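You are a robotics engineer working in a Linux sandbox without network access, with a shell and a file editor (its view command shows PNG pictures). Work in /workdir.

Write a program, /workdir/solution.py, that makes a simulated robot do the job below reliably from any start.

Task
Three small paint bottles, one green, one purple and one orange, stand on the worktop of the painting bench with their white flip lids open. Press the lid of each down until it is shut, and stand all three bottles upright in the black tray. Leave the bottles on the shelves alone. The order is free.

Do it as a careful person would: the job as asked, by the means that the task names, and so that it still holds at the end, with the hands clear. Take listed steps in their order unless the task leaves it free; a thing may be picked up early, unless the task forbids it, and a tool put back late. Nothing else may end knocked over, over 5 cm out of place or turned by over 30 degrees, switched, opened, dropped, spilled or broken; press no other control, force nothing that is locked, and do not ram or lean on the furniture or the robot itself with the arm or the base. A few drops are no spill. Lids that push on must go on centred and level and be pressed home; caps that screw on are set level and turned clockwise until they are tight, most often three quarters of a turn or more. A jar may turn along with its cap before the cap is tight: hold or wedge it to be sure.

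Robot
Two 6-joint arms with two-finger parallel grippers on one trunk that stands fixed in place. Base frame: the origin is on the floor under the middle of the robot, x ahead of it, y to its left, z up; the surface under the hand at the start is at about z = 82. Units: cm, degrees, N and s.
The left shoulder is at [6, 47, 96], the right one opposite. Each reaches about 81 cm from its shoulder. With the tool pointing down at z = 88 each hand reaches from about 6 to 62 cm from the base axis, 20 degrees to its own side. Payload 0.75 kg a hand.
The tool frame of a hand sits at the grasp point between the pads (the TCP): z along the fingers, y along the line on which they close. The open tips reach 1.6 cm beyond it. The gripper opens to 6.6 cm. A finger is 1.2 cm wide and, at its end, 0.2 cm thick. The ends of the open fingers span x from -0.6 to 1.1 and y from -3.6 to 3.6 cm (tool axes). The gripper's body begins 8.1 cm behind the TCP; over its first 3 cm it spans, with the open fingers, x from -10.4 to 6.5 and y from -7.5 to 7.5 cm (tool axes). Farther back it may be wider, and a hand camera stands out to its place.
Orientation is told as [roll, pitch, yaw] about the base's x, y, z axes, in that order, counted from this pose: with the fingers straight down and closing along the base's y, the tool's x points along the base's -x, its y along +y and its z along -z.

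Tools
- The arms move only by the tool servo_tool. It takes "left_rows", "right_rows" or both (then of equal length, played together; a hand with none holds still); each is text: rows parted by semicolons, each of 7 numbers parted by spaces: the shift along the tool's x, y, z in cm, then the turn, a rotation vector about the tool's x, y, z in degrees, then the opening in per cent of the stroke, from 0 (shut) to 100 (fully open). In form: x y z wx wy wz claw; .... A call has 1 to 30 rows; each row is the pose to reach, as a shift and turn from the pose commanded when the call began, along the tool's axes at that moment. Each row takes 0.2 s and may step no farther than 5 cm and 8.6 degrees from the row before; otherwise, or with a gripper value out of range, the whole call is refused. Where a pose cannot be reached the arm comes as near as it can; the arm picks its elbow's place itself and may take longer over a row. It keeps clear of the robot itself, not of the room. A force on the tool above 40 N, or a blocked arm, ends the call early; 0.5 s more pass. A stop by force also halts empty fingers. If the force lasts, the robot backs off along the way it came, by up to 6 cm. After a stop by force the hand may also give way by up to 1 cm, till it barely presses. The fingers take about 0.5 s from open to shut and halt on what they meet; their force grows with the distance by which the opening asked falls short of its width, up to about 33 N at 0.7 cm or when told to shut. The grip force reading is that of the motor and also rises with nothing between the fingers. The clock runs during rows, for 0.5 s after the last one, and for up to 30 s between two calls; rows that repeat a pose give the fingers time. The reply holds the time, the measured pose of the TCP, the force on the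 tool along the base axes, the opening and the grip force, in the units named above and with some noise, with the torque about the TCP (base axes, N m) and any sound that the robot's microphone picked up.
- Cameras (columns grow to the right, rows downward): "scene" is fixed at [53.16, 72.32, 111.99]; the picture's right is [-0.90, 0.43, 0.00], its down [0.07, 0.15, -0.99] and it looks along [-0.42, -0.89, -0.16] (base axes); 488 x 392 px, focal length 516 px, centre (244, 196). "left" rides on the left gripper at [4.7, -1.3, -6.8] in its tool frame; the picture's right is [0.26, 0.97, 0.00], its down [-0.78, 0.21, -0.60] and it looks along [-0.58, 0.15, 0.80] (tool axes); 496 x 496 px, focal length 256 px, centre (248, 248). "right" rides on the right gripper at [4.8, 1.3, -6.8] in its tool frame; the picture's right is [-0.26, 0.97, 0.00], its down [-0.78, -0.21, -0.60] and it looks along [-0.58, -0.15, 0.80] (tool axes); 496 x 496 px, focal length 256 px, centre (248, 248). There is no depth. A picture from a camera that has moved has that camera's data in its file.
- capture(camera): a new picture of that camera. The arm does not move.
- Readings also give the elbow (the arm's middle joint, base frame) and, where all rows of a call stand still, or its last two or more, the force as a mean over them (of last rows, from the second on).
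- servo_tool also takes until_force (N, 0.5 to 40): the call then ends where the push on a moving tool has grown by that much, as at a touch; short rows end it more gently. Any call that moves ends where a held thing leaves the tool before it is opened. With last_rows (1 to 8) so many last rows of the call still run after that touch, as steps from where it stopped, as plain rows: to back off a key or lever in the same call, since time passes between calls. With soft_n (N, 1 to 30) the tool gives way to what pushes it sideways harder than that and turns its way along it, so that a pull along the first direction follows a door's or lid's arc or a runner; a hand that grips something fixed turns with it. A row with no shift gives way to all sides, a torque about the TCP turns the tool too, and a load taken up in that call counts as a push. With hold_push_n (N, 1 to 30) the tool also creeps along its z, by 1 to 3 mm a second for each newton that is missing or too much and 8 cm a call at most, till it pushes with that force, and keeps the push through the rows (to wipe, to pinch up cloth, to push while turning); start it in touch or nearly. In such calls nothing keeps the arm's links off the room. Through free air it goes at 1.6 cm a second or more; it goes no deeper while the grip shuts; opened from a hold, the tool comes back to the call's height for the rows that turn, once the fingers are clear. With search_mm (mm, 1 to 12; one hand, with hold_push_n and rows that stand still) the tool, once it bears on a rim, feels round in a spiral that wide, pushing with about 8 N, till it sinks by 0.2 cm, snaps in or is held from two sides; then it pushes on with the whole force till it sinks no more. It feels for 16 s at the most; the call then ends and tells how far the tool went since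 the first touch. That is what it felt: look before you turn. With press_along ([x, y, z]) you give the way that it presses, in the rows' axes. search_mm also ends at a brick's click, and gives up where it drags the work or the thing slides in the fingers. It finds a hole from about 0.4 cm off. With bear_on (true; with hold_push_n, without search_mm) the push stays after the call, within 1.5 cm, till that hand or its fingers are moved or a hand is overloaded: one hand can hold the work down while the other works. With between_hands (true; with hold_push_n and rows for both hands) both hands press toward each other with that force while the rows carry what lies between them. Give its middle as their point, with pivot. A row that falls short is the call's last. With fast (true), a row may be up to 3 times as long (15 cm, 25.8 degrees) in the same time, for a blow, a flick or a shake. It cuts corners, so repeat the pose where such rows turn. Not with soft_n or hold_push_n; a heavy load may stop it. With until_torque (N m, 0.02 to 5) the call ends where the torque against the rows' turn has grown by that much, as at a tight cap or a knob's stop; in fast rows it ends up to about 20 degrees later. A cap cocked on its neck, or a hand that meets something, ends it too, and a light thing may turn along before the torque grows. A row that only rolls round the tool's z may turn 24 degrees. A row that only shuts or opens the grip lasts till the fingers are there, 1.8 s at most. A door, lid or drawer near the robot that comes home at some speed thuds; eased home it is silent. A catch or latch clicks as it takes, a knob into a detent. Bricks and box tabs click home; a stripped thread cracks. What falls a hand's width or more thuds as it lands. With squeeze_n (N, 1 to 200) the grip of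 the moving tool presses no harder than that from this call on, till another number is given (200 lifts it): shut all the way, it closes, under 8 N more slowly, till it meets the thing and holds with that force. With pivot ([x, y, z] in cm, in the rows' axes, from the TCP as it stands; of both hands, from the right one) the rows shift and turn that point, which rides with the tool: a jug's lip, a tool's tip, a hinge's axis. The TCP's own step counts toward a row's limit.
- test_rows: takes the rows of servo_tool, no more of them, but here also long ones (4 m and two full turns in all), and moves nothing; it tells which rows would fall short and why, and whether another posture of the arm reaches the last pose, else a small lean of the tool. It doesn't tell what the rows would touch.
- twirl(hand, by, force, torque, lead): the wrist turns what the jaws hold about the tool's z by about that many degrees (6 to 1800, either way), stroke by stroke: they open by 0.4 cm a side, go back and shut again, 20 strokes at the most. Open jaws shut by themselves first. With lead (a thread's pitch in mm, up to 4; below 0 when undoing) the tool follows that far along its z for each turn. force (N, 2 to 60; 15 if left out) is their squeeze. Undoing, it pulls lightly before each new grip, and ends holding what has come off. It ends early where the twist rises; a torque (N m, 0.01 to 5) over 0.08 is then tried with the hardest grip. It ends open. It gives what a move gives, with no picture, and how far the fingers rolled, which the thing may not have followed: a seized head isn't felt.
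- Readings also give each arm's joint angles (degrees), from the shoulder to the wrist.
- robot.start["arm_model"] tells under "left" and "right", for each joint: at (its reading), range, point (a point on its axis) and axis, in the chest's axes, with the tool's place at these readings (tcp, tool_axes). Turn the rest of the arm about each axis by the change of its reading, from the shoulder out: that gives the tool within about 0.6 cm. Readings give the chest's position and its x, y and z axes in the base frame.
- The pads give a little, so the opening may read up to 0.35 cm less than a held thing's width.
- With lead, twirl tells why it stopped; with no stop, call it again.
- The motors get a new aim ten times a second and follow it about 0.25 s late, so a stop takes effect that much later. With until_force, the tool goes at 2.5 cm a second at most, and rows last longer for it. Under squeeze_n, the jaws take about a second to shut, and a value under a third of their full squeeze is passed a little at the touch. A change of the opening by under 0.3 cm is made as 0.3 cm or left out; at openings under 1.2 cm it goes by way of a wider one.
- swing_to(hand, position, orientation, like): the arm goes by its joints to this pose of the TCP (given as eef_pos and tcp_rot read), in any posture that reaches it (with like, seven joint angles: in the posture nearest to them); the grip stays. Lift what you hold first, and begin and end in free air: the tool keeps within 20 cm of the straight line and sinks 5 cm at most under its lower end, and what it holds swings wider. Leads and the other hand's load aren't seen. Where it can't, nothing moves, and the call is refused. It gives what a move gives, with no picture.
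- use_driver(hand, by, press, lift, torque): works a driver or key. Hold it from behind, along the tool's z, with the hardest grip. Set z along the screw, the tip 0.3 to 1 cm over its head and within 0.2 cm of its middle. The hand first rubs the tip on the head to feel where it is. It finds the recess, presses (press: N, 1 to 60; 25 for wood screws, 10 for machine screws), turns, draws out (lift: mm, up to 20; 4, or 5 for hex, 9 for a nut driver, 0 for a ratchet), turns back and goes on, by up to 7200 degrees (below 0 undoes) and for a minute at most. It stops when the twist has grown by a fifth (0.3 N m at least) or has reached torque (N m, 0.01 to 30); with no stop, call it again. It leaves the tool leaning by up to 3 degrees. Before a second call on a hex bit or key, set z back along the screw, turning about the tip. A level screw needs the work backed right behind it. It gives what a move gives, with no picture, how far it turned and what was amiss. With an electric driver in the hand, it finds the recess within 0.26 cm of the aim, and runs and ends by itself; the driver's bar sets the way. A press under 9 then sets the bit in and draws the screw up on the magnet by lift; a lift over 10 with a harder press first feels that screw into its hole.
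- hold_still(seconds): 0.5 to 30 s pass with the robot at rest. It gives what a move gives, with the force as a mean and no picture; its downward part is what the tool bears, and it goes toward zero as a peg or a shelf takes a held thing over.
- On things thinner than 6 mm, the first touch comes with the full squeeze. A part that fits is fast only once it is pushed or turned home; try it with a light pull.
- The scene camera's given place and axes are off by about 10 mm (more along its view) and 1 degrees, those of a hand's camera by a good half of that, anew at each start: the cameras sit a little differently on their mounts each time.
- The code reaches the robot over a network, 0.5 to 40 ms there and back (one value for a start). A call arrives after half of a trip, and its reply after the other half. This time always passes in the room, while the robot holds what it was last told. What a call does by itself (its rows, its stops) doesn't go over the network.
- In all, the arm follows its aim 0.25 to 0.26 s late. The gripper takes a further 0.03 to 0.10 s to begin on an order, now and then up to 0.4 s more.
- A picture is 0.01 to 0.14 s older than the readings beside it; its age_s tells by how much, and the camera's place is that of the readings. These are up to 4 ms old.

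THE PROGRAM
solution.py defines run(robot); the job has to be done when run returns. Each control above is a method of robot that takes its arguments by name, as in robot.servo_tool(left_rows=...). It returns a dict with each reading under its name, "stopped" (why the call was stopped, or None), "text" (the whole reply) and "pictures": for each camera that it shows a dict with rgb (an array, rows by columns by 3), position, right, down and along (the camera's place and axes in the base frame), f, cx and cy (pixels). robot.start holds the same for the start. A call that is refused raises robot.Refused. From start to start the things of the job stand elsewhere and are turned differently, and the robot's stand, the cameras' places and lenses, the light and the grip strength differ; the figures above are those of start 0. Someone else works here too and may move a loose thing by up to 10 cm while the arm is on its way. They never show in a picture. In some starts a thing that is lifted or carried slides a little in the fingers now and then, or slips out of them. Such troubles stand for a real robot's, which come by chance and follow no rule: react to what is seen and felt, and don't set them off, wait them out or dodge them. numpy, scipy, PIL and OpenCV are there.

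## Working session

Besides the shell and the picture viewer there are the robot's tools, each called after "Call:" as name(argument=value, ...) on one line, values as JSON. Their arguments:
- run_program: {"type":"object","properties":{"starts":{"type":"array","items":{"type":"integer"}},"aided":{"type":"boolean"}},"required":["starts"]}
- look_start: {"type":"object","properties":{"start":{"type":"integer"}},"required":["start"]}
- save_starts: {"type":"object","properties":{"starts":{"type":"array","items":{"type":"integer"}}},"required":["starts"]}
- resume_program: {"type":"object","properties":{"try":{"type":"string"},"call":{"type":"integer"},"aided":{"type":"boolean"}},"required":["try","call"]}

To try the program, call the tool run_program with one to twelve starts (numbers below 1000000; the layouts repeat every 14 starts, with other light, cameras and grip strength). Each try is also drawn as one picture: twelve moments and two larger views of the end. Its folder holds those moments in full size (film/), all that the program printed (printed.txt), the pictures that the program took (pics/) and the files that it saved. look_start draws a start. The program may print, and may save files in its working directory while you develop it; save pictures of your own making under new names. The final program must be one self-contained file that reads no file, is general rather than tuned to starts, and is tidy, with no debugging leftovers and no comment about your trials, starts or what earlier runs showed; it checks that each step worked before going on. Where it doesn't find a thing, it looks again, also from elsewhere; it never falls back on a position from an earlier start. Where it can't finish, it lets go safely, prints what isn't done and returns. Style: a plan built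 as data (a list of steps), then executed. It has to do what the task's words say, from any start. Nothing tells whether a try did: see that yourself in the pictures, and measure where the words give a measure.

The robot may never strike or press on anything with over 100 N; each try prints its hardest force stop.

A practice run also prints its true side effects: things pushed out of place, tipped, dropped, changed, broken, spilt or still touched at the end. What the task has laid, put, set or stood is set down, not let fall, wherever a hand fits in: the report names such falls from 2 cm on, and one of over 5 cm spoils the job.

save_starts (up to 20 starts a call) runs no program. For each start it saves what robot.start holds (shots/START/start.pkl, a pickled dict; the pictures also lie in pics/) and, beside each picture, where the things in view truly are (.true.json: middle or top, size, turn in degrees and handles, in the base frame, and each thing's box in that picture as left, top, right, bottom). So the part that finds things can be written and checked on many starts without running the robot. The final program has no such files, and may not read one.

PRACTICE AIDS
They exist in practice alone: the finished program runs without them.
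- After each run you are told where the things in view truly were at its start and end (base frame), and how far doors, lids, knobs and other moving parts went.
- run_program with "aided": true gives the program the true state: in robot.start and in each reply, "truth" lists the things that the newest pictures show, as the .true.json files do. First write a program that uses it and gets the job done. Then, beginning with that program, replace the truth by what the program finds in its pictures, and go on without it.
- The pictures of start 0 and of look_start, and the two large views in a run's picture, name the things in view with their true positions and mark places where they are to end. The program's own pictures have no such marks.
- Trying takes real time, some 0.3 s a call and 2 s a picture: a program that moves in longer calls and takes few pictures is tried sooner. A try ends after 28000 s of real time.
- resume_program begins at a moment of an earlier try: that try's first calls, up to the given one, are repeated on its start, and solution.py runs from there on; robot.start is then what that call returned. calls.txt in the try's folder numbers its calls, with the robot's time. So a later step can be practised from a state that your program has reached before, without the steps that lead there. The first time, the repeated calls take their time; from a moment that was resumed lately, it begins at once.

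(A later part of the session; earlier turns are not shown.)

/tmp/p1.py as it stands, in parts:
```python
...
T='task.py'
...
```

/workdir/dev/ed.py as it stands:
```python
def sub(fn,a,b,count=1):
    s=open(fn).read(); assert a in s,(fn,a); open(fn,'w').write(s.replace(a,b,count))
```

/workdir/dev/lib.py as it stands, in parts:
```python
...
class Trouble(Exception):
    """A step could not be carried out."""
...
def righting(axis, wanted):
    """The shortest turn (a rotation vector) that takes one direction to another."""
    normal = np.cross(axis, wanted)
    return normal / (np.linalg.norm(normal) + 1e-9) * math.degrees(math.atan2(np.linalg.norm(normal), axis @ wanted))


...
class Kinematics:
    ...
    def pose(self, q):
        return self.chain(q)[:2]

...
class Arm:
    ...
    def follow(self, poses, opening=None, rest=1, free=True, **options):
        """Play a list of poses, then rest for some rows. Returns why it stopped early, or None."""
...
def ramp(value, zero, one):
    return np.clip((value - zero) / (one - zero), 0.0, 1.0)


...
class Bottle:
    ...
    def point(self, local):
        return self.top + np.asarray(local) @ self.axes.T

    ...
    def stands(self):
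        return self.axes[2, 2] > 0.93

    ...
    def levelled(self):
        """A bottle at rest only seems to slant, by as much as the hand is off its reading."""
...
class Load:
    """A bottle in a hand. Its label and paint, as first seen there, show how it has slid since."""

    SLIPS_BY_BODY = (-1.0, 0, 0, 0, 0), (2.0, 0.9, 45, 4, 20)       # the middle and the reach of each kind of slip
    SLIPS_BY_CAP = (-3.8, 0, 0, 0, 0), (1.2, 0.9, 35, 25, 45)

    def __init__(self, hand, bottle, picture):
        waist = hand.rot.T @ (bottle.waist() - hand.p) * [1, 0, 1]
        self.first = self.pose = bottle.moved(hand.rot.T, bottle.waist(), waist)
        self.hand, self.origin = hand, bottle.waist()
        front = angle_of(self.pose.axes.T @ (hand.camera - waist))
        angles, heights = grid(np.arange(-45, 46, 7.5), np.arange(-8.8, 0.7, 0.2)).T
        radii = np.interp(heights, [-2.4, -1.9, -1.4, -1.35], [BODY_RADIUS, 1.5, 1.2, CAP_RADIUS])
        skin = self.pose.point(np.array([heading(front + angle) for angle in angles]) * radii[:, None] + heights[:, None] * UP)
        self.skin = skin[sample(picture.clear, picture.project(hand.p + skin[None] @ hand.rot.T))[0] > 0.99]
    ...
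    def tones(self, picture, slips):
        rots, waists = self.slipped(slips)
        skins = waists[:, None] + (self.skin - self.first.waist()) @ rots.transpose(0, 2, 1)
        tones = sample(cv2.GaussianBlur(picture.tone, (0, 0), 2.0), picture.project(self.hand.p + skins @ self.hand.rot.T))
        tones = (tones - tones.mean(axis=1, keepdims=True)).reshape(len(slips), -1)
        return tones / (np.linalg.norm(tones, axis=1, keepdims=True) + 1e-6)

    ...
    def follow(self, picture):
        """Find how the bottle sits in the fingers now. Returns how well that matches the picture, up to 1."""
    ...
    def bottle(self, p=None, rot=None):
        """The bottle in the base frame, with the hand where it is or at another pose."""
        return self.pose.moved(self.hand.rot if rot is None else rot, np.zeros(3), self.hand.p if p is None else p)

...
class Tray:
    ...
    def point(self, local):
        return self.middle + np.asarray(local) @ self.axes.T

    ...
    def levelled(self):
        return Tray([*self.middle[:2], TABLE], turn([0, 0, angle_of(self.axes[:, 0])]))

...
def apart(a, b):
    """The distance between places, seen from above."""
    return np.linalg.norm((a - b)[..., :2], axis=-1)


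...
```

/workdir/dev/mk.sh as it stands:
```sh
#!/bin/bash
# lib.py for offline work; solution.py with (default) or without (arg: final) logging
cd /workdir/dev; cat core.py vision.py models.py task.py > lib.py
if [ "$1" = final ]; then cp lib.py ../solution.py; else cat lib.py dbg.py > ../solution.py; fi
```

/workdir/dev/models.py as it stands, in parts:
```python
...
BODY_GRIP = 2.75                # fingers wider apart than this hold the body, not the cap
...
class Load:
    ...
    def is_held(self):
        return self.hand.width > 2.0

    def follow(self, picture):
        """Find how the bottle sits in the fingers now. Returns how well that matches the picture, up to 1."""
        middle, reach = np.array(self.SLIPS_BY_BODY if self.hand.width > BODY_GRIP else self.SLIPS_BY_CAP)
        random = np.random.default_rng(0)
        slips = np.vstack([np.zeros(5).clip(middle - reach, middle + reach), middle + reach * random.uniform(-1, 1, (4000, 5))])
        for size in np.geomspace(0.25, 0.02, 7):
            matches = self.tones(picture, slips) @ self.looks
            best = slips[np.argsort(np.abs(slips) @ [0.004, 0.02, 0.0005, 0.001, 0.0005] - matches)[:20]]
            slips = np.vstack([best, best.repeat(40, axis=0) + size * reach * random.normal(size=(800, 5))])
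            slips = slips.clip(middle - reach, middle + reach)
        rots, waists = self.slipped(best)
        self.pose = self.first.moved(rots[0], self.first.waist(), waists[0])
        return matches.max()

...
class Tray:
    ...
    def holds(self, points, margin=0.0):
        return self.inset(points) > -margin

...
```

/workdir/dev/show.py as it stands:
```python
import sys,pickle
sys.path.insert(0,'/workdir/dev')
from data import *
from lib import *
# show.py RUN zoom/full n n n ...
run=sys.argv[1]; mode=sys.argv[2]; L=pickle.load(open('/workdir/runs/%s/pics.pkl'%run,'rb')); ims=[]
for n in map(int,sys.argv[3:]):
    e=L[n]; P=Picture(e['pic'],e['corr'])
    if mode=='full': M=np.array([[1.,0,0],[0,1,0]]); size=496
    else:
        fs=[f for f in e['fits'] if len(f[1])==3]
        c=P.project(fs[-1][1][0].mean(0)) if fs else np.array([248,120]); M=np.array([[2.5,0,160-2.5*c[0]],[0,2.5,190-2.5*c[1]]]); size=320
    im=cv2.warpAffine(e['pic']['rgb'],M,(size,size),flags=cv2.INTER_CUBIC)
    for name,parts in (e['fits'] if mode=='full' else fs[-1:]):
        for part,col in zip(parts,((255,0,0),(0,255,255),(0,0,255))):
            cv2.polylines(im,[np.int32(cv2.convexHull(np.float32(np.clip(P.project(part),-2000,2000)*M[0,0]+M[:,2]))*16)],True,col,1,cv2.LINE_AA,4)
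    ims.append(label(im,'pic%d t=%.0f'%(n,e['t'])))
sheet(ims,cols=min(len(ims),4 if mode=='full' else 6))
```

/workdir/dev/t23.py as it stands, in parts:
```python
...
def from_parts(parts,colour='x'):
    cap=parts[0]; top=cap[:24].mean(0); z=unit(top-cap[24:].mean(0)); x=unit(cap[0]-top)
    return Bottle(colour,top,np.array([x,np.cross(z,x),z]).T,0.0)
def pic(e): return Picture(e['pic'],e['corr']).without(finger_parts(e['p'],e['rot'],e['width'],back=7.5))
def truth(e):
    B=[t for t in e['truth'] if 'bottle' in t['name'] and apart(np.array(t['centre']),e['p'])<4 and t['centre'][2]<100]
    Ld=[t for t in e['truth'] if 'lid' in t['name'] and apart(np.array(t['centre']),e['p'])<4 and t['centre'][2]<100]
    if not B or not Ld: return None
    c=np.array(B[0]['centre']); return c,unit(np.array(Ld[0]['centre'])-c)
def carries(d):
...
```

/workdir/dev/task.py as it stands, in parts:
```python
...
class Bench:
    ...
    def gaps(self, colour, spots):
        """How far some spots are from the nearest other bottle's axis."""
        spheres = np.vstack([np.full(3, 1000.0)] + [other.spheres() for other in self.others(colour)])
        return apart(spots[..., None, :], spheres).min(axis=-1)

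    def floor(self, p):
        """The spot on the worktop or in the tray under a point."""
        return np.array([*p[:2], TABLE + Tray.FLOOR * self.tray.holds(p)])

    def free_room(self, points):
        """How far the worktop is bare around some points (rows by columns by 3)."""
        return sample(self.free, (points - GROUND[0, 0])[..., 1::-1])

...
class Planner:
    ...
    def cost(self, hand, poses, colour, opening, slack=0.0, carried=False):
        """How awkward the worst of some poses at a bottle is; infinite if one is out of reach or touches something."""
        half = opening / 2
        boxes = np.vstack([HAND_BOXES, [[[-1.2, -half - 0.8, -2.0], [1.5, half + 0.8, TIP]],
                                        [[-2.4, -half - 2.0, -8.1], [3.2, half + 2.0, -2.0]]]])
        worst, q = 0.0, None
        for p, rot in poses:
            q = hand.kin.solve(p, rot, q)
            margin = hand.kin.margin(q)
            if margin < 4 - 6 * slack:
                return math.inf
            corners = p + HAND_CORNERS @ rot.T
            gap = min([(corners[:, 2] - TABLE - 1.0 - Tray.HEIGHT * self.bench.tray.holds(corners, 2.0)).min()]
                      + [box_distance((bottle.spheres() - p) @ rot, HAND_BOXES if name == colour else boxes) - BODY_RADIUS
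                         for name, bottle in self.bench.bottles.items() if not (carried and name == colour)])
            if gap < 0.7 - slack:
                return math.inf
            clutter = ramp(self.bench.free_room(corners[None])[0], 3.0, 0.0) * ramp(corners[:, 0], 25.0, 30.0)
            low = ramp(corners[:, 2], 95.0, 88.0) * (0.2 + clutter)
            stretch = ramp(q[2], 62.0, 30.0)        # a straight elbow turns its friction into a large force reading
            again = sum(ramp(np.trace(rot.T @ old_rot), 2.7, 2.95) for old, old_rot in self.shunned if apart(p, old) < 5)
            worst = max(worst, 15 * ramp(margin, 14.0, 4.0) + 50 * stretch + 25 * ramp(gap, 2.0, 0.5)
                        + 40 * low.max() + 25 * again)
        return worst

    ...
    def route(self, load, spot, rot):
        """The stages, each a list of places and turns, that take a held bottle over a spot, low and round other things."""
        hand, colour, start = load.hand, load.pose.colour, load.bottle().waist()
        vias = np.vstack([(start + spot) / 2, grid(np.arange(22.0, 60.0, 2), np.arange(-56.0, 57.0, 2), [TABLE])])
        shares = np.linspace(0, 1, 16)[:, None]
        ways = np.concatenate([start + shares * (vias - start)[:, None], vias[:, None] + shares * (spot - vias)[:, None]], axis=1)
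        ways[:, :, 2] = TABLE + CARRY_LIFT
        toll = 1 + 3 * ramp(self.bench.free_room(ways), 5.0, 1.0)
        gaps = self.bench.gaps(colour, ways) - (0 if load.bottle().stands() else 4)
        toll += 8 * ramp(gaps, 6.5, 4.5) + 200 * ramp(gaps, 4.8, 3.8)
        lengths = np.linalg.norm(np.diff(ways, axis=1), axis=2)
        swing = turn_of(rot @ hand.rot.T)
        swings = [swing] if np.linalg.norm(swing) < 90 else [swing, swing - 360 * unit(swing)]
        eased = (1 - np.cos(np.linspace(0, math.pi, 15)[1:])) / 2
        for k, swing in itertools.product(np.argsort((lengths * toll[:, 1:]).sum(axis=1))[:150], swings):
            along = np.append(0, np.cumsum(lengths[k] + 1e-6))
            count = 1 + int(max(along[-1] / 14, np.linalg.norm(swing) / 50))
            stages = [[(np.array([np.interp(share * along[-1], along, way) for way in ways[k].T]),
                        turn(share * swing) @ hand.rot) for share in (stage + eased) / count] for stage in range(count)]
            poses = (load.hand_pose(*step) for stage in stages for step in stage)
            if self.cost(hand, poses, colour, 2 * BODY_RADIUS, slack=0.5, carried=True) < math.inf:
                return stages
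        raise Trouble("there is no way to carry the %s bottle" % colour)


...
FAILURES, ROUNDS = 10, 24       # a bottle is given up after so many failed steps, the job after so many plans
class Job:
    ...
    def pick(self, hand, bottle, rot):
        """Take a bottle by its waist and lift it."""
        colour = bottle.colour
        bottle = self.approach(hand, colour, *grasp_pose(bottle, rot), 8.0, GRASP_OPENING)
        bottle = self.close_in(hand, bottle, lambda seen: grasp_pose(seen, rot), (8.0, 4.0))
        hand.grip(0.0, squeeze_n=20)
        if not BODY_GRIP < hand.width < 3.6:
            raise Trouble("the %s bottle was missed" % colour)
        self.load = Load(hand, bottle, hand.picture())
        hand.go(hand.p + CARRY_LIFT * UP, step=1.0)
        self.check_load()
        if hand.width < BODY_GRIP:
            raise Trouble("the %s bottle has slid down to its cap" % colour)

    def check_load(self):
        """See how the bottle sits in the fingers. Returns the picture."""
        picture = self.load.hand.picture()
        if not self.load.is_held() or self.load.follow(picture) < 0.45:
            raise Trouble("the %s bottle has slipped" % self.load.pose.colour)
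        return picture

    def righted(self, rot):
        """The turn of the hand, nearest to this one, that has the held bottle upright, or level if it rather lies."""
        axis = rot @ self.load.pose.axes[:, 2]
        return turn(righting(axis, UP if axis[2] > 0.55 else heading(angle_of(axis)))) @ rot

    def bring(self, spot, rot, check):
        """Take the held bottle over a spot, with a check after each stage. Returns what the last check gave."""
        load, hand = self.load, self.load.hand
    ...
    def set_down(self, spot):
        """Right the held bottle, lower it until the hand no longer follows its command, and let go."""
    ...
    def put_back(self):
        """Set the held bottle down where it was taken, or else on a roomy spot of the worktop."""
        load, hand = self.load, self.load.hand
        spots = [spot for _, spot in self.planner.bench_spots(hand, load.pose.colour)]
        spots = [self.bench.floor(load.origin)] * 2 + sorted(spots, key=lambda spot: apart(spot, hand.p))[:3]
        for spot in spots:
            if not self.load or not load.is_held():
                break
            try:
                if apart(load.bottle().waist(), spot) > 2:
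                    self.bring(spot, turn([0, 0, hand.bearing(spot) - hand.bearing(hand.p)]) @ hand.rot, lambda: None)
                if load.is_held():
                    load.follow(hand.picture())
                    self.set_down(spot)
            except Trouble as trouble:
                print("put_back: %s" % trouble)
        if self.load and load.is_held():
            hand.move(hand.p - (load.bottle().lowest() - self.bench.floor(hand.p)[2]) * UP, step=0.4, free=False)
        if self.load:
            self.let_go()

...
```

```bash
cd /workdir/runs; grep -v find_ 017_start127/log.txt | awk '$1>395 && $1<545' | grep -v '>> recover\|!! make_r\|>> inspect\|!! put_in\|record_tray\|>> pick\|>> stand' | cut -c1-150 | sed 's/ f \[[^]]*\]//; s/ lid [-0-9.]* btl/ btl/; s/ \+/ /g' | awk '{ if ($2==".") { n++; if (n%2==0 && $0 !~ /stopped|heard/) next } print }' | head -90
```

```text
 396.5 track pic64 purple 3.0 -> <purple [ 40.2 -26.5 84.1] h-114 lid1 tilt90> 0.0s
 396.5 stand_up <purple [ 40.2 -26.5 84.1] h-114 lid1 tilt90> -> (right R(yaw156 lean38)) 0.1s
 405.9 . r [ 42.43 -27.56 90.92] [-0.3, -37.7, 155.6] w 5.16 btl [36.4, -24.9, 83.6] tilt 90 h 156.0 
 405.9 track pic65 purple 3.0 -> <purple [ 40.1 -26.2 84.3] h-114 lid1 tilt90> 0.0s
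 407.8 track pic66 purple 1.5 -> <purple [ 40.1 -26.2 84.2] h-114 lid1 tilt90> 0.0s
 409.7 . r [ 37.62 -25.21 84.84] [0.2, -38.2, 155.8] w 5.16 btl [36.4, -24.9, 83.6] tilt 90 h 156.0 
 413.1 . r [ 37.42 -25.17 88.86] [0.5, -38.4, 155.4] w 3.08 btl [36.2, -24.8, 87.7] tilt 90 h 160.0 
 413.1 load pic68 slip [-0.03 0.01 -0.14] match 0.99 <purple [ 39.9 -26.3 88.2] h-115 lid1 tilt90>
 419.9 . r [ 36.58 -24.65 90.91] [1.2, 51.3, 156.2] w 3.08 btl [37.4, -24.3, 89.9] tilt 0 h 70.0 
 419.9 load pic69 slip [-2.36 0.57 45.09] match 0.68 <purple [ 36.2 -24.6 90.7] h-58 lid1 tilt45>
 419.9 >> set_down [ 37.2 -24.9 82. ]
 424.5 . r [ 37.66 -24.91 92.2 ] [2.7, 7.1, 157.1] w 3.08 btl [37.6, -24.8, 90.7] tilt 44 h 68.0 
 427.6 . r [ 37.77 -25.1 90.03] [2.9, 6.7, 157.4] w 3.08 btl [37.7, -24.9, 88.5] tilt 45 h 69.0 
 429.9 . r [ 37.77 -25.07 88.92] [3.1, 6.9, 157.1] w 3.08 btl [37.6, -24.9, 87.5] tilt 45 h 68.0 
 432.4 . r [ 37.7 -25.08 88.13] [2.9, 6.9, 157.0] w 3.08 btl [37.6, -24.9, 86.6] tilt 45 h 68.0 
 435.3 . r [ 37.63 -25.15 88.14] [3.2, 6.8, 157.0] w 5.18 btl [39.2, -25.5, 83.6] tilt 90 h -19.0 
 442.0 . r [ 36.64 -26.05 98.3 ] [0.1, -18.2, 35.1] w 6.59 btl [39.2, -25.5, 83.6] tilt 90 h -19.0 
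 442.0 track pic70 purple 3.0 -> None 0.0s
 442.0 >> search (purple)
 449.0 track pic72 purple 3.0 -> <purple [ 43.2 -26. 84.1] h71 lid0 tilt90> 0.0s
 449.0 >> make_ready purple
 454.8 track pic73 purple 3.0 -> <purple [ 43.1 -26.8 84.1] h71 lid0 tilt90> 0.0s
 454.8 stand_up <purple [ 43.1 -26.8 84.1] h71 lid0 tilt90> -> (right R(yaw161 lean41)) 0.1s
 464.2 . r [ 45.75 -27.54 90.45] [0.1, -41.0, 160.4] w 5.18 btl [39.2, -25.5, 83.6] tilt 90 h -19.0 
 464.2 track pic74 purple 3.0 -> <purple [ 43. -26.6 84.3] h71 lid0 tilt90> 0.0s
 466.8 . r [ 42.98 -26.61 87.97] [-0.4, -40.8, 161.0] w 5.18 btl [39.2, -25.5, 83.6] tilt 90 h -19.0 
 466.8 track pic75 purple 1.5 -> <purple [ 43. -26.6 84.2] h70 lid0 tilt90> 0.0s
 470.2 . r [ 40.41 -25.66 84.76] [-0.2, -41.0, 160.5] w 3.08 btl [39.2, -25.4, 83.6] tilt 90 h -17.0 
 472.1 load pic77 slip [ 0.09 0.02 -0.02] match 0.99 <purple [ 43. -26.8 88.2] h70 lid0 tilt90>
 477.7 . r [ 39.4 -25.3 91.1] [1.1, 44.5, 160.2] w 3.08 btl [40.2, -25.0, 90.1] tilt 4 h 68.0 
 478.6 load pic78 slip [-2.42 0.57 44.77] match 0.73 <purple [ 39. -25.2 90.6] h57 lid0 tilt44>
 478.6 >> set_down [ 40. -25.5 82. ]
 481.7 . r [ 40.42 -25.73 95.09] [0.4, 4.4, 160.2] w 3.08 btl [40.3, -25.6, 93.6] tilt 44 h 66.0 
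 485.0 . r [ 40.56 -25.66 90.66] [0.2, 4.3, 160.5] w 3.08 btl [40.5, -25.5, 89.2] tilt 44 h 67.0 
 487.7 . r [ 40.56 -25.64 89.7 ] [0.0, 4.2, 160.1] w 3.08 btl [40.5, -25.5, 88.3] tilt 44 h 66.0 
 490.4 . r [ 40.43 -25.68 88.65] [0.4, 3.9, 160.3] w 3.08 btl [40.3, -25.5, 87.2] tilt 45 h 66.0 
 492.7 . r [ 40.48 -25.63 88.19] [0.4, 4.0, 160.2] w 3.08 btl [40.3, -25.5, 86.7] tilt 45 h 66.0 
 496.8 . r [ 39.98 -25.38 96.55] [0.4, 4.1, 160.1] w 5.18 btl [42.0, -25.7, 83.6] tilt 90 h -17.0 
 501.6 track pic79 purple 3.0 -> None 0.0s
 501.6 >> search (purple)
 508.7 track pic81 purple 3.0 -> <purple [ 46.2 -25.9 84.3] h-105 lid-0 tilt90> 0.0s
 508.7 >> make_ready purple
 514.2 track pic82 purple 3.0 -> <purple [ 46.1 -26.8 84.2] h-107 lid-0 tilt90> 0.0s
 514.2 stand_up <purple [ 46.1 -26.8 84.2] h-107 lid-0 tilt90> -> (right R(yaw-17 lean29)) 0.2s
 518.8 . r [ 46.96 -27.26 91.53] [0.0, 29.2, -17.0] w 5.18 btl [42.0, -25.7, 83.6] tilt 90 h -17.0 
 518.8 track pic83 purple 3.0 -> <purple [ 46.8 -27. 83.8] h-107 lid-0 tilt90> 0.0s
 519.9 track pic84 purple 1.5 -> <purple [ 46.7 -27. 83.8] h-107 lid-0 tilt90> 0.0s
 521.6 . r [ 46.43 -26.67 88.95] [0.8, 27.4, -17.2] w 5.18 btl [42.0, -25.7, 83.6] tilt 90 h -17.0 
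 523.5 . r [ 46.43 -26.92 88.82] [0.2, 27.4, -17.7] w 5.18 btl [42.0, -25.7, 83.6] tilt 90 h -17.0 
 524.4 track pic85 purple 1.5 -> <purple [ 46.8 -27.1 83.6] h-107 lid-0 tilt90> 0.0s
 525.5 . r [ 46.24 -27.18 88.86] [0.1, 27.4, -18.0] w 5.18 btl [42.0, -25.7, 83.6] tilt 90 h -17.0 stopped in ro
 525.5 !! pick the right arm was stopped in row 2 (right hand): the force on the tool passed its limit at 40 N (the readings are from after the stop);
 525.5 !! stand_up the right arm was stopped in row 2 (right hand): the force on the tool passed its limit at 40 N (the readings are from after the st
 528.8 . r [ 48.9 -27.89 93.77] [-0.6, 28.0, -18.2] w 5.18 lid 0.0 
 528.8 >> make_ready purple
 532.0 track pic86 purple 3.0 -> <purple [ 46.6 -26.3 84. ] h-106 lid-0 tilt90> 0.0s
 532.0 stand_up <purple [ 46.6 -26.3 84. ] h-106 lid-0 tilt90> -> (right R(yaw164 lean35)) 0.2s
 539.9 . r [ 48.53 -26.77 90.8 ] [0.1, -34.9, 164.8] w 5.18 btl [42.0, -25.7, 83.6] tilt 90 h -17.0 
 539.9 track pic87 purple 3.0 -> <purple [ 45.9 -26.6 84.2] h-107 lid-0 tilt90> 0.0s
 541.0 track pic88 purple 1.5 -> <purple [ 45.8 -26.6 84.2] h-107 lid-0 tilt90> 0.0s
 543.0 . r [ 45.24 -26.55 88.18] [0.0, -34.9, 163.2] w 5.18 btl [42.0, -25.7, 83.6] tilt 90 h -17.0 
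 544.9 . r [ 45.34 -26.5 88.06] [0.4, -35.4, 162.5] w 5.18 btl [42.0, -25.7, 83.6] tilt 90 h -17.0 
 544.9 track pic89 purple 1.5 -> <purple [ 45.9 -26.6 84.1] h-108 lid-0 tilt90> 0.0s
```

```bash
cd /workdir/dev; python show.py 017_start127 full 67 69 76 78
```

```text
(no output)
```

View /workdir/view/a.png

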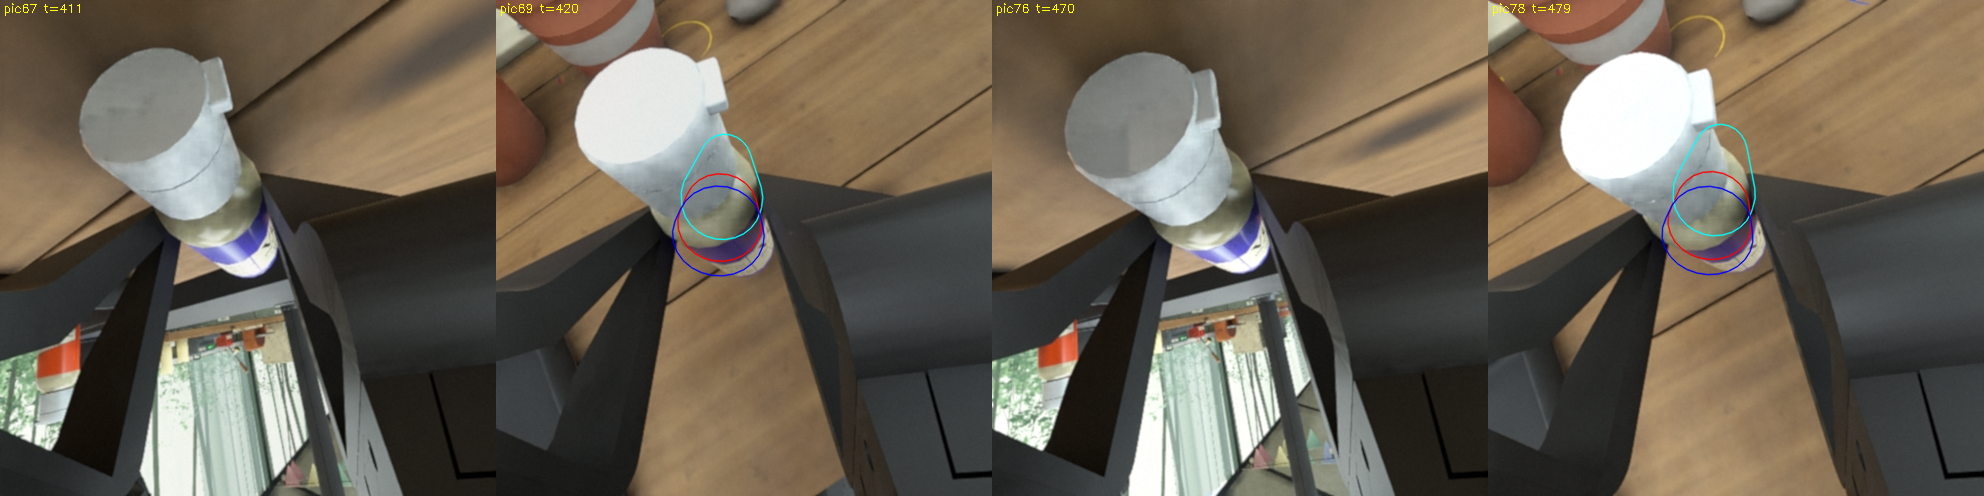

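```bash
cd /workdir/dev; python - <<'E'
from ed import sub
sub('models.py',"""        tones = (tones - tones.mean(axis=1, keepdims=True)).reshape(len(slips), -1)
""","""        tones -= (1 - self.SHADING) * tones.mean(axis=2, keepdims=True)
        tones = (tones - tones.mean(axis=1, keepdims=True)).reshape(len(slips), -1)
""")
sub('models.py',"""(1.2, 0.9, 35, 25, 45)
""","""(1.2, 0.9, 35, 25, 45)
    SHADING = 0.3                   # brightness counts less than colour: it changes as the bottle turns
""")
E
./mk.sh; cat > t26.py <<'E'
from t23 import *
import lib
W=(1.0,0.5,0.3,0.15); rest=[]
for d in sorted(sum([glob.glob('/workdir/runs/%s*'%a) for a in sys.argv[1:]],[])):
    for L,n,m in carries(d):
        e0=L[n-1]; fs=[f for f in L[n-2]['fits'] if f[0]=='track']
        if not fs or not e0['truth']: continue
        b=from_parts(fs[-1][1]).levelled(); t0=truth(e0)
        if not b.stands():
            B=[t for t in e0['truth'] if 'bottle' in t['name'] and apart(np.array(t['centre']),e0['p'])<4]; t0=(np.array(B[0]['centre']),None)
        if t0 is None: continue
        for k in range(n,m):
            e=L[k]; t=truth(e)
            if t is None: continue
            slid=abs(t[0][2]-e['p'][2]-(t0[0][2]-e0['p'][2]))>0.9 and (e['width']<2.8 or k==n)
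            if not slid and b.stands() and (k+n)%16!=3: continue
            s=''; row=[]
            for w in W:
                Load.SHADING=w
                h=types.SimpleNamespace(p=e0['p'],rot=e0['rot'],width=e0['width'],camera=e0['rot'].T@(np.array(e0['pic']['position'])-e0['p']))
                ld=Load(h,b,pic(e0)); z0=t0[0][2]-ld.bottle().point([0,0,-4.55])[2]
                h.p,h.rot,h.width=e['p'],e['rot'],e['width']; mt=ld.follow(pic(e)); B=ld.bottle()
                r=(mt,B.point([0,0,-4.55])[2]+z0-t[0][2],np.linalg.norm(righting(B.axes[:,2],t[1]))); s+=' | %.2f %4.1f %2.0f'%r; row+=r
            if slid or not b.stands(): print(d.split('/')[-1],k,'w%.1f'%h.width,'L' if not b.stands() else ' ',s,flush=True)
            else: rest.append(row)
np.set_printoptions(precision=2); print(len(rest),np.percentile(np.abs(rest),[0,50,100],axis=0))
E
(python t26.py 013_start106 014 015 > /tmp/a.txt &  python t26.py 016 017 > /tmp/b.txt; wait); cat /tmp/a.txt /tmp/b.txt
```

```text
013_start106 89 w3.1 L  | 1.00  0.1  6 | 1.00  0.1  6 | 1.00  0.1  6 | 1.00  0.1  6
013_start106 90 w3.1 L  | 0.71 -0.4  3 | 0.80 -0.5  3 | 0.83 -0.5  2 | 0.85 -0.5  2
014_start104 18 w3.0    | 0.97 -0.1  1 | 0.98 -0.2  1 | 0.99 -0.3  1 | 0.99 -0.3  1
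014_start104 50 w2.4    | 0.83 -0.2  3 | 0.84 -0.3  3 | 0.86 -0.3  3 | 0.89 -0.1  3
014_start104 51 w2.4    | 0.84 -0.3  3 | 0.85 -0.3  3 | 0.86 -0.4  3 | 0.89 -0.1  3
014_start108 34 w2.5    | 0.89 -0.3  1 | 0.93 -0.4  1 | 0.96 -0.3  1 | 0.98 -0.4  1
014_start108 35 w2.5    | 0.89 -0.3  1 | 0.93 -0.4  2 | 0.96 -0.3  1 | 0.98 -0.2  2
014_start11 19 w3.0    | 0.96  0.1  1 | 0.98  0.1  1 | 0.99  0.1  0 | 0.99  0.2  0
015_start114 52 w3.0    | 0.91 -0.1  1 | 0.94 -0.1  1 | 0.97  0.0  1 | 0.99 -0.1  2
015_start115 21 w3.0    | 0.94 -0.1  1 | 0.93 -0.1  2 | 0.94 -0.2  2 | 0.95 -0.4  1
015_start117 54 w2.6    | 0.85 -0.4  0 | 0.86 -0.3  1 | 0.87 -0.3  1 | 0.91 -0.3  1
015_start117 55 w2.6    | 0.88 -0.2  1 | 0.89 -0.4  1 | 0.90 -0.2  1 | 0.92 -0.3  2
015_start117 56 w2.5    | 0.87 -0.4  2 | 0.86 -0.4  2 | 0.85 -0.4  1 | 0.84 -0.3  1
2 [[0.97 0.02 0.39 0.95 0.01 0.66 0.91 0.03 0.83 0.83 0.01 0.84]
 [0.98 0.05 0.89 0.97 0.06 0.9  0.95 0.05 1.13 0.91 0.05 1.24]
 [0.98 0.09 1.39 0.99 0.12 1.15 0.99 0.07 1.42 1.   0.08 1.65]]
016_start134 44 w2.6    | 0.73 -0.7  5 | 0.81 -0.8  5 | 0.87 -0.7  5 | 0.91 -0.7  6
016_start134 45 w2.6    | 0.73 -0.6  5 | 0.80 -0.7  5 | 0.84 -0.7  5 | 0.87 -0.5  5
016_start134 46 w2.6    | 0.77 -0.8  5 | 0.84 -0.7  5 | 0.89 -0.8  5 | 0.92 -0.7  5
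016_start134 171 w2.5    | 0.76 -0.7  3 | 0.82 -0.7  3 | 0.87 -0.7  3 | 0.92 -0.7  3
016_start134 172 w2.5    | 0.75 -0.7  4 | 0.81 -0.8  3 | 0.86 -0.5  4 | 0.92 -0.8  3
017_start127 68 w3.1 L  | 0.99 -0.0  1 | 0.99 -0.0  1 | 0.99 -0.0  1 | 1.00 -0.0  2
017_start127 69 w3.1 L  | 0.68 -3.0 46 | 0.67 -4.4  3 | 0.69 -2.7  3 | 0.79 -2.1  5
017_start127 77 w3.1 L  | 0.99 -0.0  1 | 0.99 -0.0  1 | 0.99 -0.0  1 | 0.99 -0.0  0
017_start127 78 w3.1 L  | 0.73 -3.2 45 | 0.65 -4.4  5 | 0.68 -4.3  6 | 0.76 -2.1  3
017_start127 91 w3.0 L  | 0.99  0.0  1 | 0.99  0.0  1 | 1.00  0.0  1 | 1.00  0.0  1
017_start127 92 w3.0 L  | 0.70 -4.3  3 | 0.69 -4.4  4 | 0.72 -2.3  3 | 0.81 -2.0  2
017_start129 50 w3.0 L  | 0.98  0.1  2 | 0.98  0.0  2 | 0.98  0.1  2 | 0.98  0.0  1
017_start129 51 w3.0 L  | 0.86  0.4  3 | 0.87  0.3  2 | 0.88  0.1  1 | 0.90  0.1  1
017_start129 52 w3.0 L  | 0.81  0.5  3 | 0.82  0.5  3 | 0.84  0.5  3 | 0.87  0.2  5
017_start129 53 w3.0 L  | 0.78  0.4  5 | 0.80  0.5  5 | 0.82  0.4  5 | 0.86  0.2  6
017_start129 54 w3.0 L  | 0.81  0.5  6 | 0.83  0.3  7 | 0.86  0.3  7 | 0.90  0.2  7
017_start129 60 w3.0 L  | 1.00 -0.0  1 | 1.00  0.0  1 | 1.00  0.0  1 | 1.00  0.0  1
017_start129 61 w3.0 L  | 0.86 -1.3  6 | 0.89 -1.3  6 | 0.92 -1.3  5 | 0.94 -1.3  5
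017_start134 18 w2.5    | 0.90 -0.1  2 | 0.91 -0.2  2 | 0.91 -0.2  2 | 0.92 -0.3  2
017_start134 19 w2.5    | 0.90 -0.2  3 | 0.91 -0.2  3 | 0.91 -0.1  3 | 0.92 -0.2  3
017_start134 35 w2.4    | 0.76 -0.2  4 | 0.83 -0.2  5 | 0.88 -0.5  5 | 0.91 -0.3  5
017_start134 36 w2.4    | 0.78 -0.3  4 | 0.84 -0.2  5 | 0.88 -0.3  5 | 0.92 -0.4  5
017_start134 43 w3.0    | 0.97  0.0  1 | 0.97  0.0  1 | 0.97  0.0  1 | 0.98 -0.0  1
017_start134 57 w2.5    | 0.93  0.0  2 | 0.96  0.2  2 | 0.97  0.2  2 | 0.98  0.1  2
7 [[0.9  0.01 0.42 0.86 0.02 0.08 0.81 0.03 0.3  0.71 0.02 0.08]
 [0.93 0.07 2.32 0.94 0.07 2.61 0.94 0.08 2.73 0.95 0.05 2.59]
 [0.97 0.43 4.33 0.98 0.44 4.88 0.99 0.43 5.09 0.99 0.42 5.75]]
```

```bash
cd /workdir/dev; python - <<'E'
from ed import sub
sub('models.py',"SHADING = 0.3 ","SHADING = 0.4 ")
sub('models.py','''    def follow(self, picture):
''','''    def has_slid(self):
        return self.hand.width < BODY_GRIP or np.linalg.norm(self.pose.waist() - self.first.waist()) > 1.3

    def follow(self, picture):
''')
sub('task.py','''        self.check_load()
        if hand.width < BODY_GRIP:
            raise Trouble("the %s bottle has slid down to its cap" % colour)

    def check_load(self):
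        """See how the bottle sits in the fingers. Returns the picture."""
        picture = self.load.hand.picture()
        if not self.load.is_held() or self.load.follow(picture) < 0.45:
            raise Trouble("the %s bottle has slipped" % self.load.pose.colour)
        return picture
''','''        self.check_load()

    def can_rest(self):
        """Whether the held bottle is over the spot it came from or over bare worktop."""
        bench, waist = self.bench, self.load.bottle().waist()
        room = min(bench.free_room(waist[None, None]).item(), bench.gaps(self.load.pose.colour, waist) - 2)
        return apart(waist, self.load.origin) < 2 or (room > 5 and not bench.tray.holds(waist, 4.0))

    def check_load(self):
        """See how the bottle sits in the fingers: one that has slid is better taken anew. Returns the picture."""
        load, colour = self.load, self.load.pose.colour
        picture = load.hand.picture()
        if not load.is_held() or load.follow(picture) < 0.45:
            raise Trouble("the %s bottle has slipped out" % colour)
        if load.has_slid() and self.can_rest() and self.failures[colour] < FAILURES // 2:
            raise Trouble("the %s bottle has slid in the fingers" % colour)
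        return picture
''')
sub('task.py','''        self.check_load()
        self.set_down(spot)
''','''        if hand.width < BODY_GRIP:          # the light falls on it anew now, so the width tells more than a picture
            self.check_load()
        self.set_down(spot)
''')
sub('task.py','''        """Set the held bottle down where it was taken, or else on a roomy spot of the worktop."""''','''        """Set the held bottle down where it is, where it was taken, or else on a roomy spot of the worktop."""''')
sub('task.py','''        spots = [self.bench.floor(load.origin)] * 2 + sorted(spots, key=lambda spot: apart(spot, hand.p))[:3]
''','''        spots = [self.bench.floor(load.bottle().waist() if self.can_rest() else load.origin), self.bench.floor(load.origin),
                 *sorted(spots, key=lambda spot: apart(spot, hand.p))[:3]]
''')
sub('task.py',"low = ramp(corners[:, 2], 95.0, 88.0) * (0.2 + clutter)","low = ramp(corners[:, 2], 95.0, 88.0) * (8 + 120 * clutter)")
sub('task.py',"+ 40 * low.max() + 25 * again)","+ low.max() + 25 * again)")
sub('task.py',"toll = 1 + 3 * ramp(self.bench.free_room(ways), 5.0, 1.0)","toll = 1 + 4 * ramp(self.bench.free_room(ways), 9.0, 1.0) ** 2")
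E
./mk.sh; python t11.py; grep -n "def put_back" -A24 task.py
```

```text
0 [37.9 -8.9]  l30 [-2.2  2.8] d64 c16 n2 1s| r10 [ 6.6 -0. ] d45 c3 n2 0s| l15 [-6.6 -2.8] d57 c4 n3 0s|
1 [35.3  0.4]  r10 [-6.6 -2.8] d52 c3 n1 0s| l10 [0.  2.8] d54 c3 n3 0s| l10 [ 6.6 -2.8] d51 c3 n3 0s|
2 [37.7 -4.1]  l25 [-0.  -2.8] d61 c5 n2 1s| l10 [6.6 2.8] d53 c3 n2 0s| r10 [-6.6  2.8] d47 c3 n3 0s|
3 [ 37.7 -12.5]  r40 [ 0.  -2.8] d48 c11 n2 2s| r10 [-6.6  2.8] d40 c3 n2 0s| l25 [6.6 2.8] d61 c5 n3 0s|
4 [ 35.8 -14.9]  r30 [-0.   2.8] d45 c8 n2 2s| l25 [-6.6 -2.8] d63 c11 n2 1s| r10 [ 6.6 -2.8] d37 c3 n3 0s|
5 [36.  -5.4]  r10 [-6.6 -2.8] d45 c3 n1 0s| l15 [-0.   2.8] d58 c9 n3 0s| l20 [ 6.6 -2.8] d60 c9 n3 0s|
6 [ 37.5 -12.1]  r10 [ 0.  -2.8] d49 c3 n2 0s| r10 [-6.6  2.8] d40 c3 n2 0s| l20 [6.6 2.8] d60 c5 n3 0s|
7 [31.5  0.5]  r10 [6.6 2.8] d47 c3 n2 0s| l10 [-6.6  2.8] d52 c3 n2 0s| l10 [-0.  -2.8] d51 c3 n3 0s|
8 [35.4 -3. ]  l15 [ 0.  -2.8] d57 c4 n2 0s| r10 [-6.6  2.8] d49 c3 n2 0s| l10 [6.6 2.8] d53 c3 n3 0s|
9 [35.9 -6.1]  l20 [ 2.2 -2.8] d60 c14 n3 1s| r10 [6.6 2.8] d45 c6 n2 0s| l10 [-6.6 -2.8] d55 c6 n2 0s|
10 [38.2  1.1]  l10 [ 6.6 -2.8] d54 c6 n2 0s| r10 [-6.6 -2.8] d53 c3 n2 0s| l10 [0.  2.8] d54 c3 n3 0s|
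11 [37.7 -1.7]  r10 [6.6 0. ] d50 c3 n1 0s| l10 [-6.6  2.8] d55 c8 n2 0s| l10 [-0.  -2.8] d56 c5 n2 0s|
12 [ 34.5 -10.1]  r10 [ 2.2 -0. ] d46 c3 n2 0s| l15 [-6.6 -2.8] d58 c4 n3 0s| l20 [-6.6  2.8] d57 c16 n2 0s|
13 [30.6 -5.8]  r10 [-6.6  0. ] d42 c3 n1 0s| l10 [2.2 2.8] d55 c5 n3 0s| l10 [ 6.6 -2.8] d54 c10 n3 0s|
726:    def put_back(self):
727-        """Set the held bottle down where it is, where it was taken, or else on a roomy spot of the worktop."""
728-        load, hand = self.load, self.load.hand
729-        spots = [spot for _, spot in self.planner.bench_spots(hand, load.pose.colour)]
730-        spots = [self.bench.floor(load.bottle().waist() if self.can_rest() else load.origin), self.bench.floor(load.origin),
731-                 *sorted(spots, key=lambda spot: apart(spot, hand.p))[:3]]
732-        for spot in spots:
733-            if not self.load or not load.is_held():
734-                break
735-            try:
736-                if apart(load.bottle().waist(), spot) > 2:
737-                    self.bring(spot, turn([0, 0, hand.bearing(spot) - hand.bearing(hand.p)]) @ hand.rot, lambda: None)
738-                if load.is_held():
739-                    load.follow(hand.picture())
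740-                    self.set_down(spot)
741-            except Trouble as trouble:
742-                print("put_back: %s" % trouble)
743-        if self.load and load.is_held():
744-            hand.move(hand.p - (load.bottle().lowest() - self.bench.floor(hand.p)[2]) * UP, step=0.4, free=False)
745-        if self.load:
746-            self.let_go()
747-
748-    def recover(self):
749-        """Set down what is held, and draw the hands back."""
750-        self.planner.shunned += [(hand.p, hand.rot) for hand in self.hands]
```

```bash
cd /workdir/dev; ls; cat mk.sh; wc -l core.py vision.py models.py task.py dbg.py inj.py; cat chk.sh
```

```text
carries.py
chk.sh
core.py
data.py
dbg.py
e1.py
e2.py
e3.py
e4.py
e5.py
ed.py
explib.py
folds.py
inj.py
jumps.py
kin.py
layouts.pkl
lib.py
mk.sh
mkset.py
models.py
mosaic.py
old
show.py
t1.py
t10.py
t11.py
t12.py
t13.py
t14.py
t15.py
t16.py
t17.py
t18.py
t19.py
t2.py
t20.py
t21.py
t22.py
t23.py
t24.py
t25.py
t26.py
t3.py
t4.py
t5.py
t6.py
t7.py
t8.py
t9.py
task.py
trays.py
vision.py
x1.py
#!/bin/bash
# lib.py for offline work; solution.py with (default) or without (arg: final) logging
cd /workdir/dev; cat core.py vision.py models.py task.py > lib.py
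if [ "$1" = final ]; then cp lib.py ../solution.py; else cat lib.py dbg.py > ../solution.py; fi
  237 core.py
  169 vision.py
  320 models.py
  866 task.py
   71 dbg.py
   43 inj.py
 1706 total
#!/bin/bash
# short report of a run with logs
cd /workdir/dev; python folds.py $1 | awk '{ if ($0 !~ /tilt [0-4]>0/) print }' | cut -c1-150; python carries.py $1 | sed -E 's/ \[[^]]*\]//g' | cut -c1-200; python jumps.py $1 | awk 'NF>1'; grep -H '!!' ../runs/$1*/log.txt | grep 'put_in\|shut_lid\|make_ready\|confirm\|find_th' | sed 's/.*runs.//;s/.log.txt//'
```

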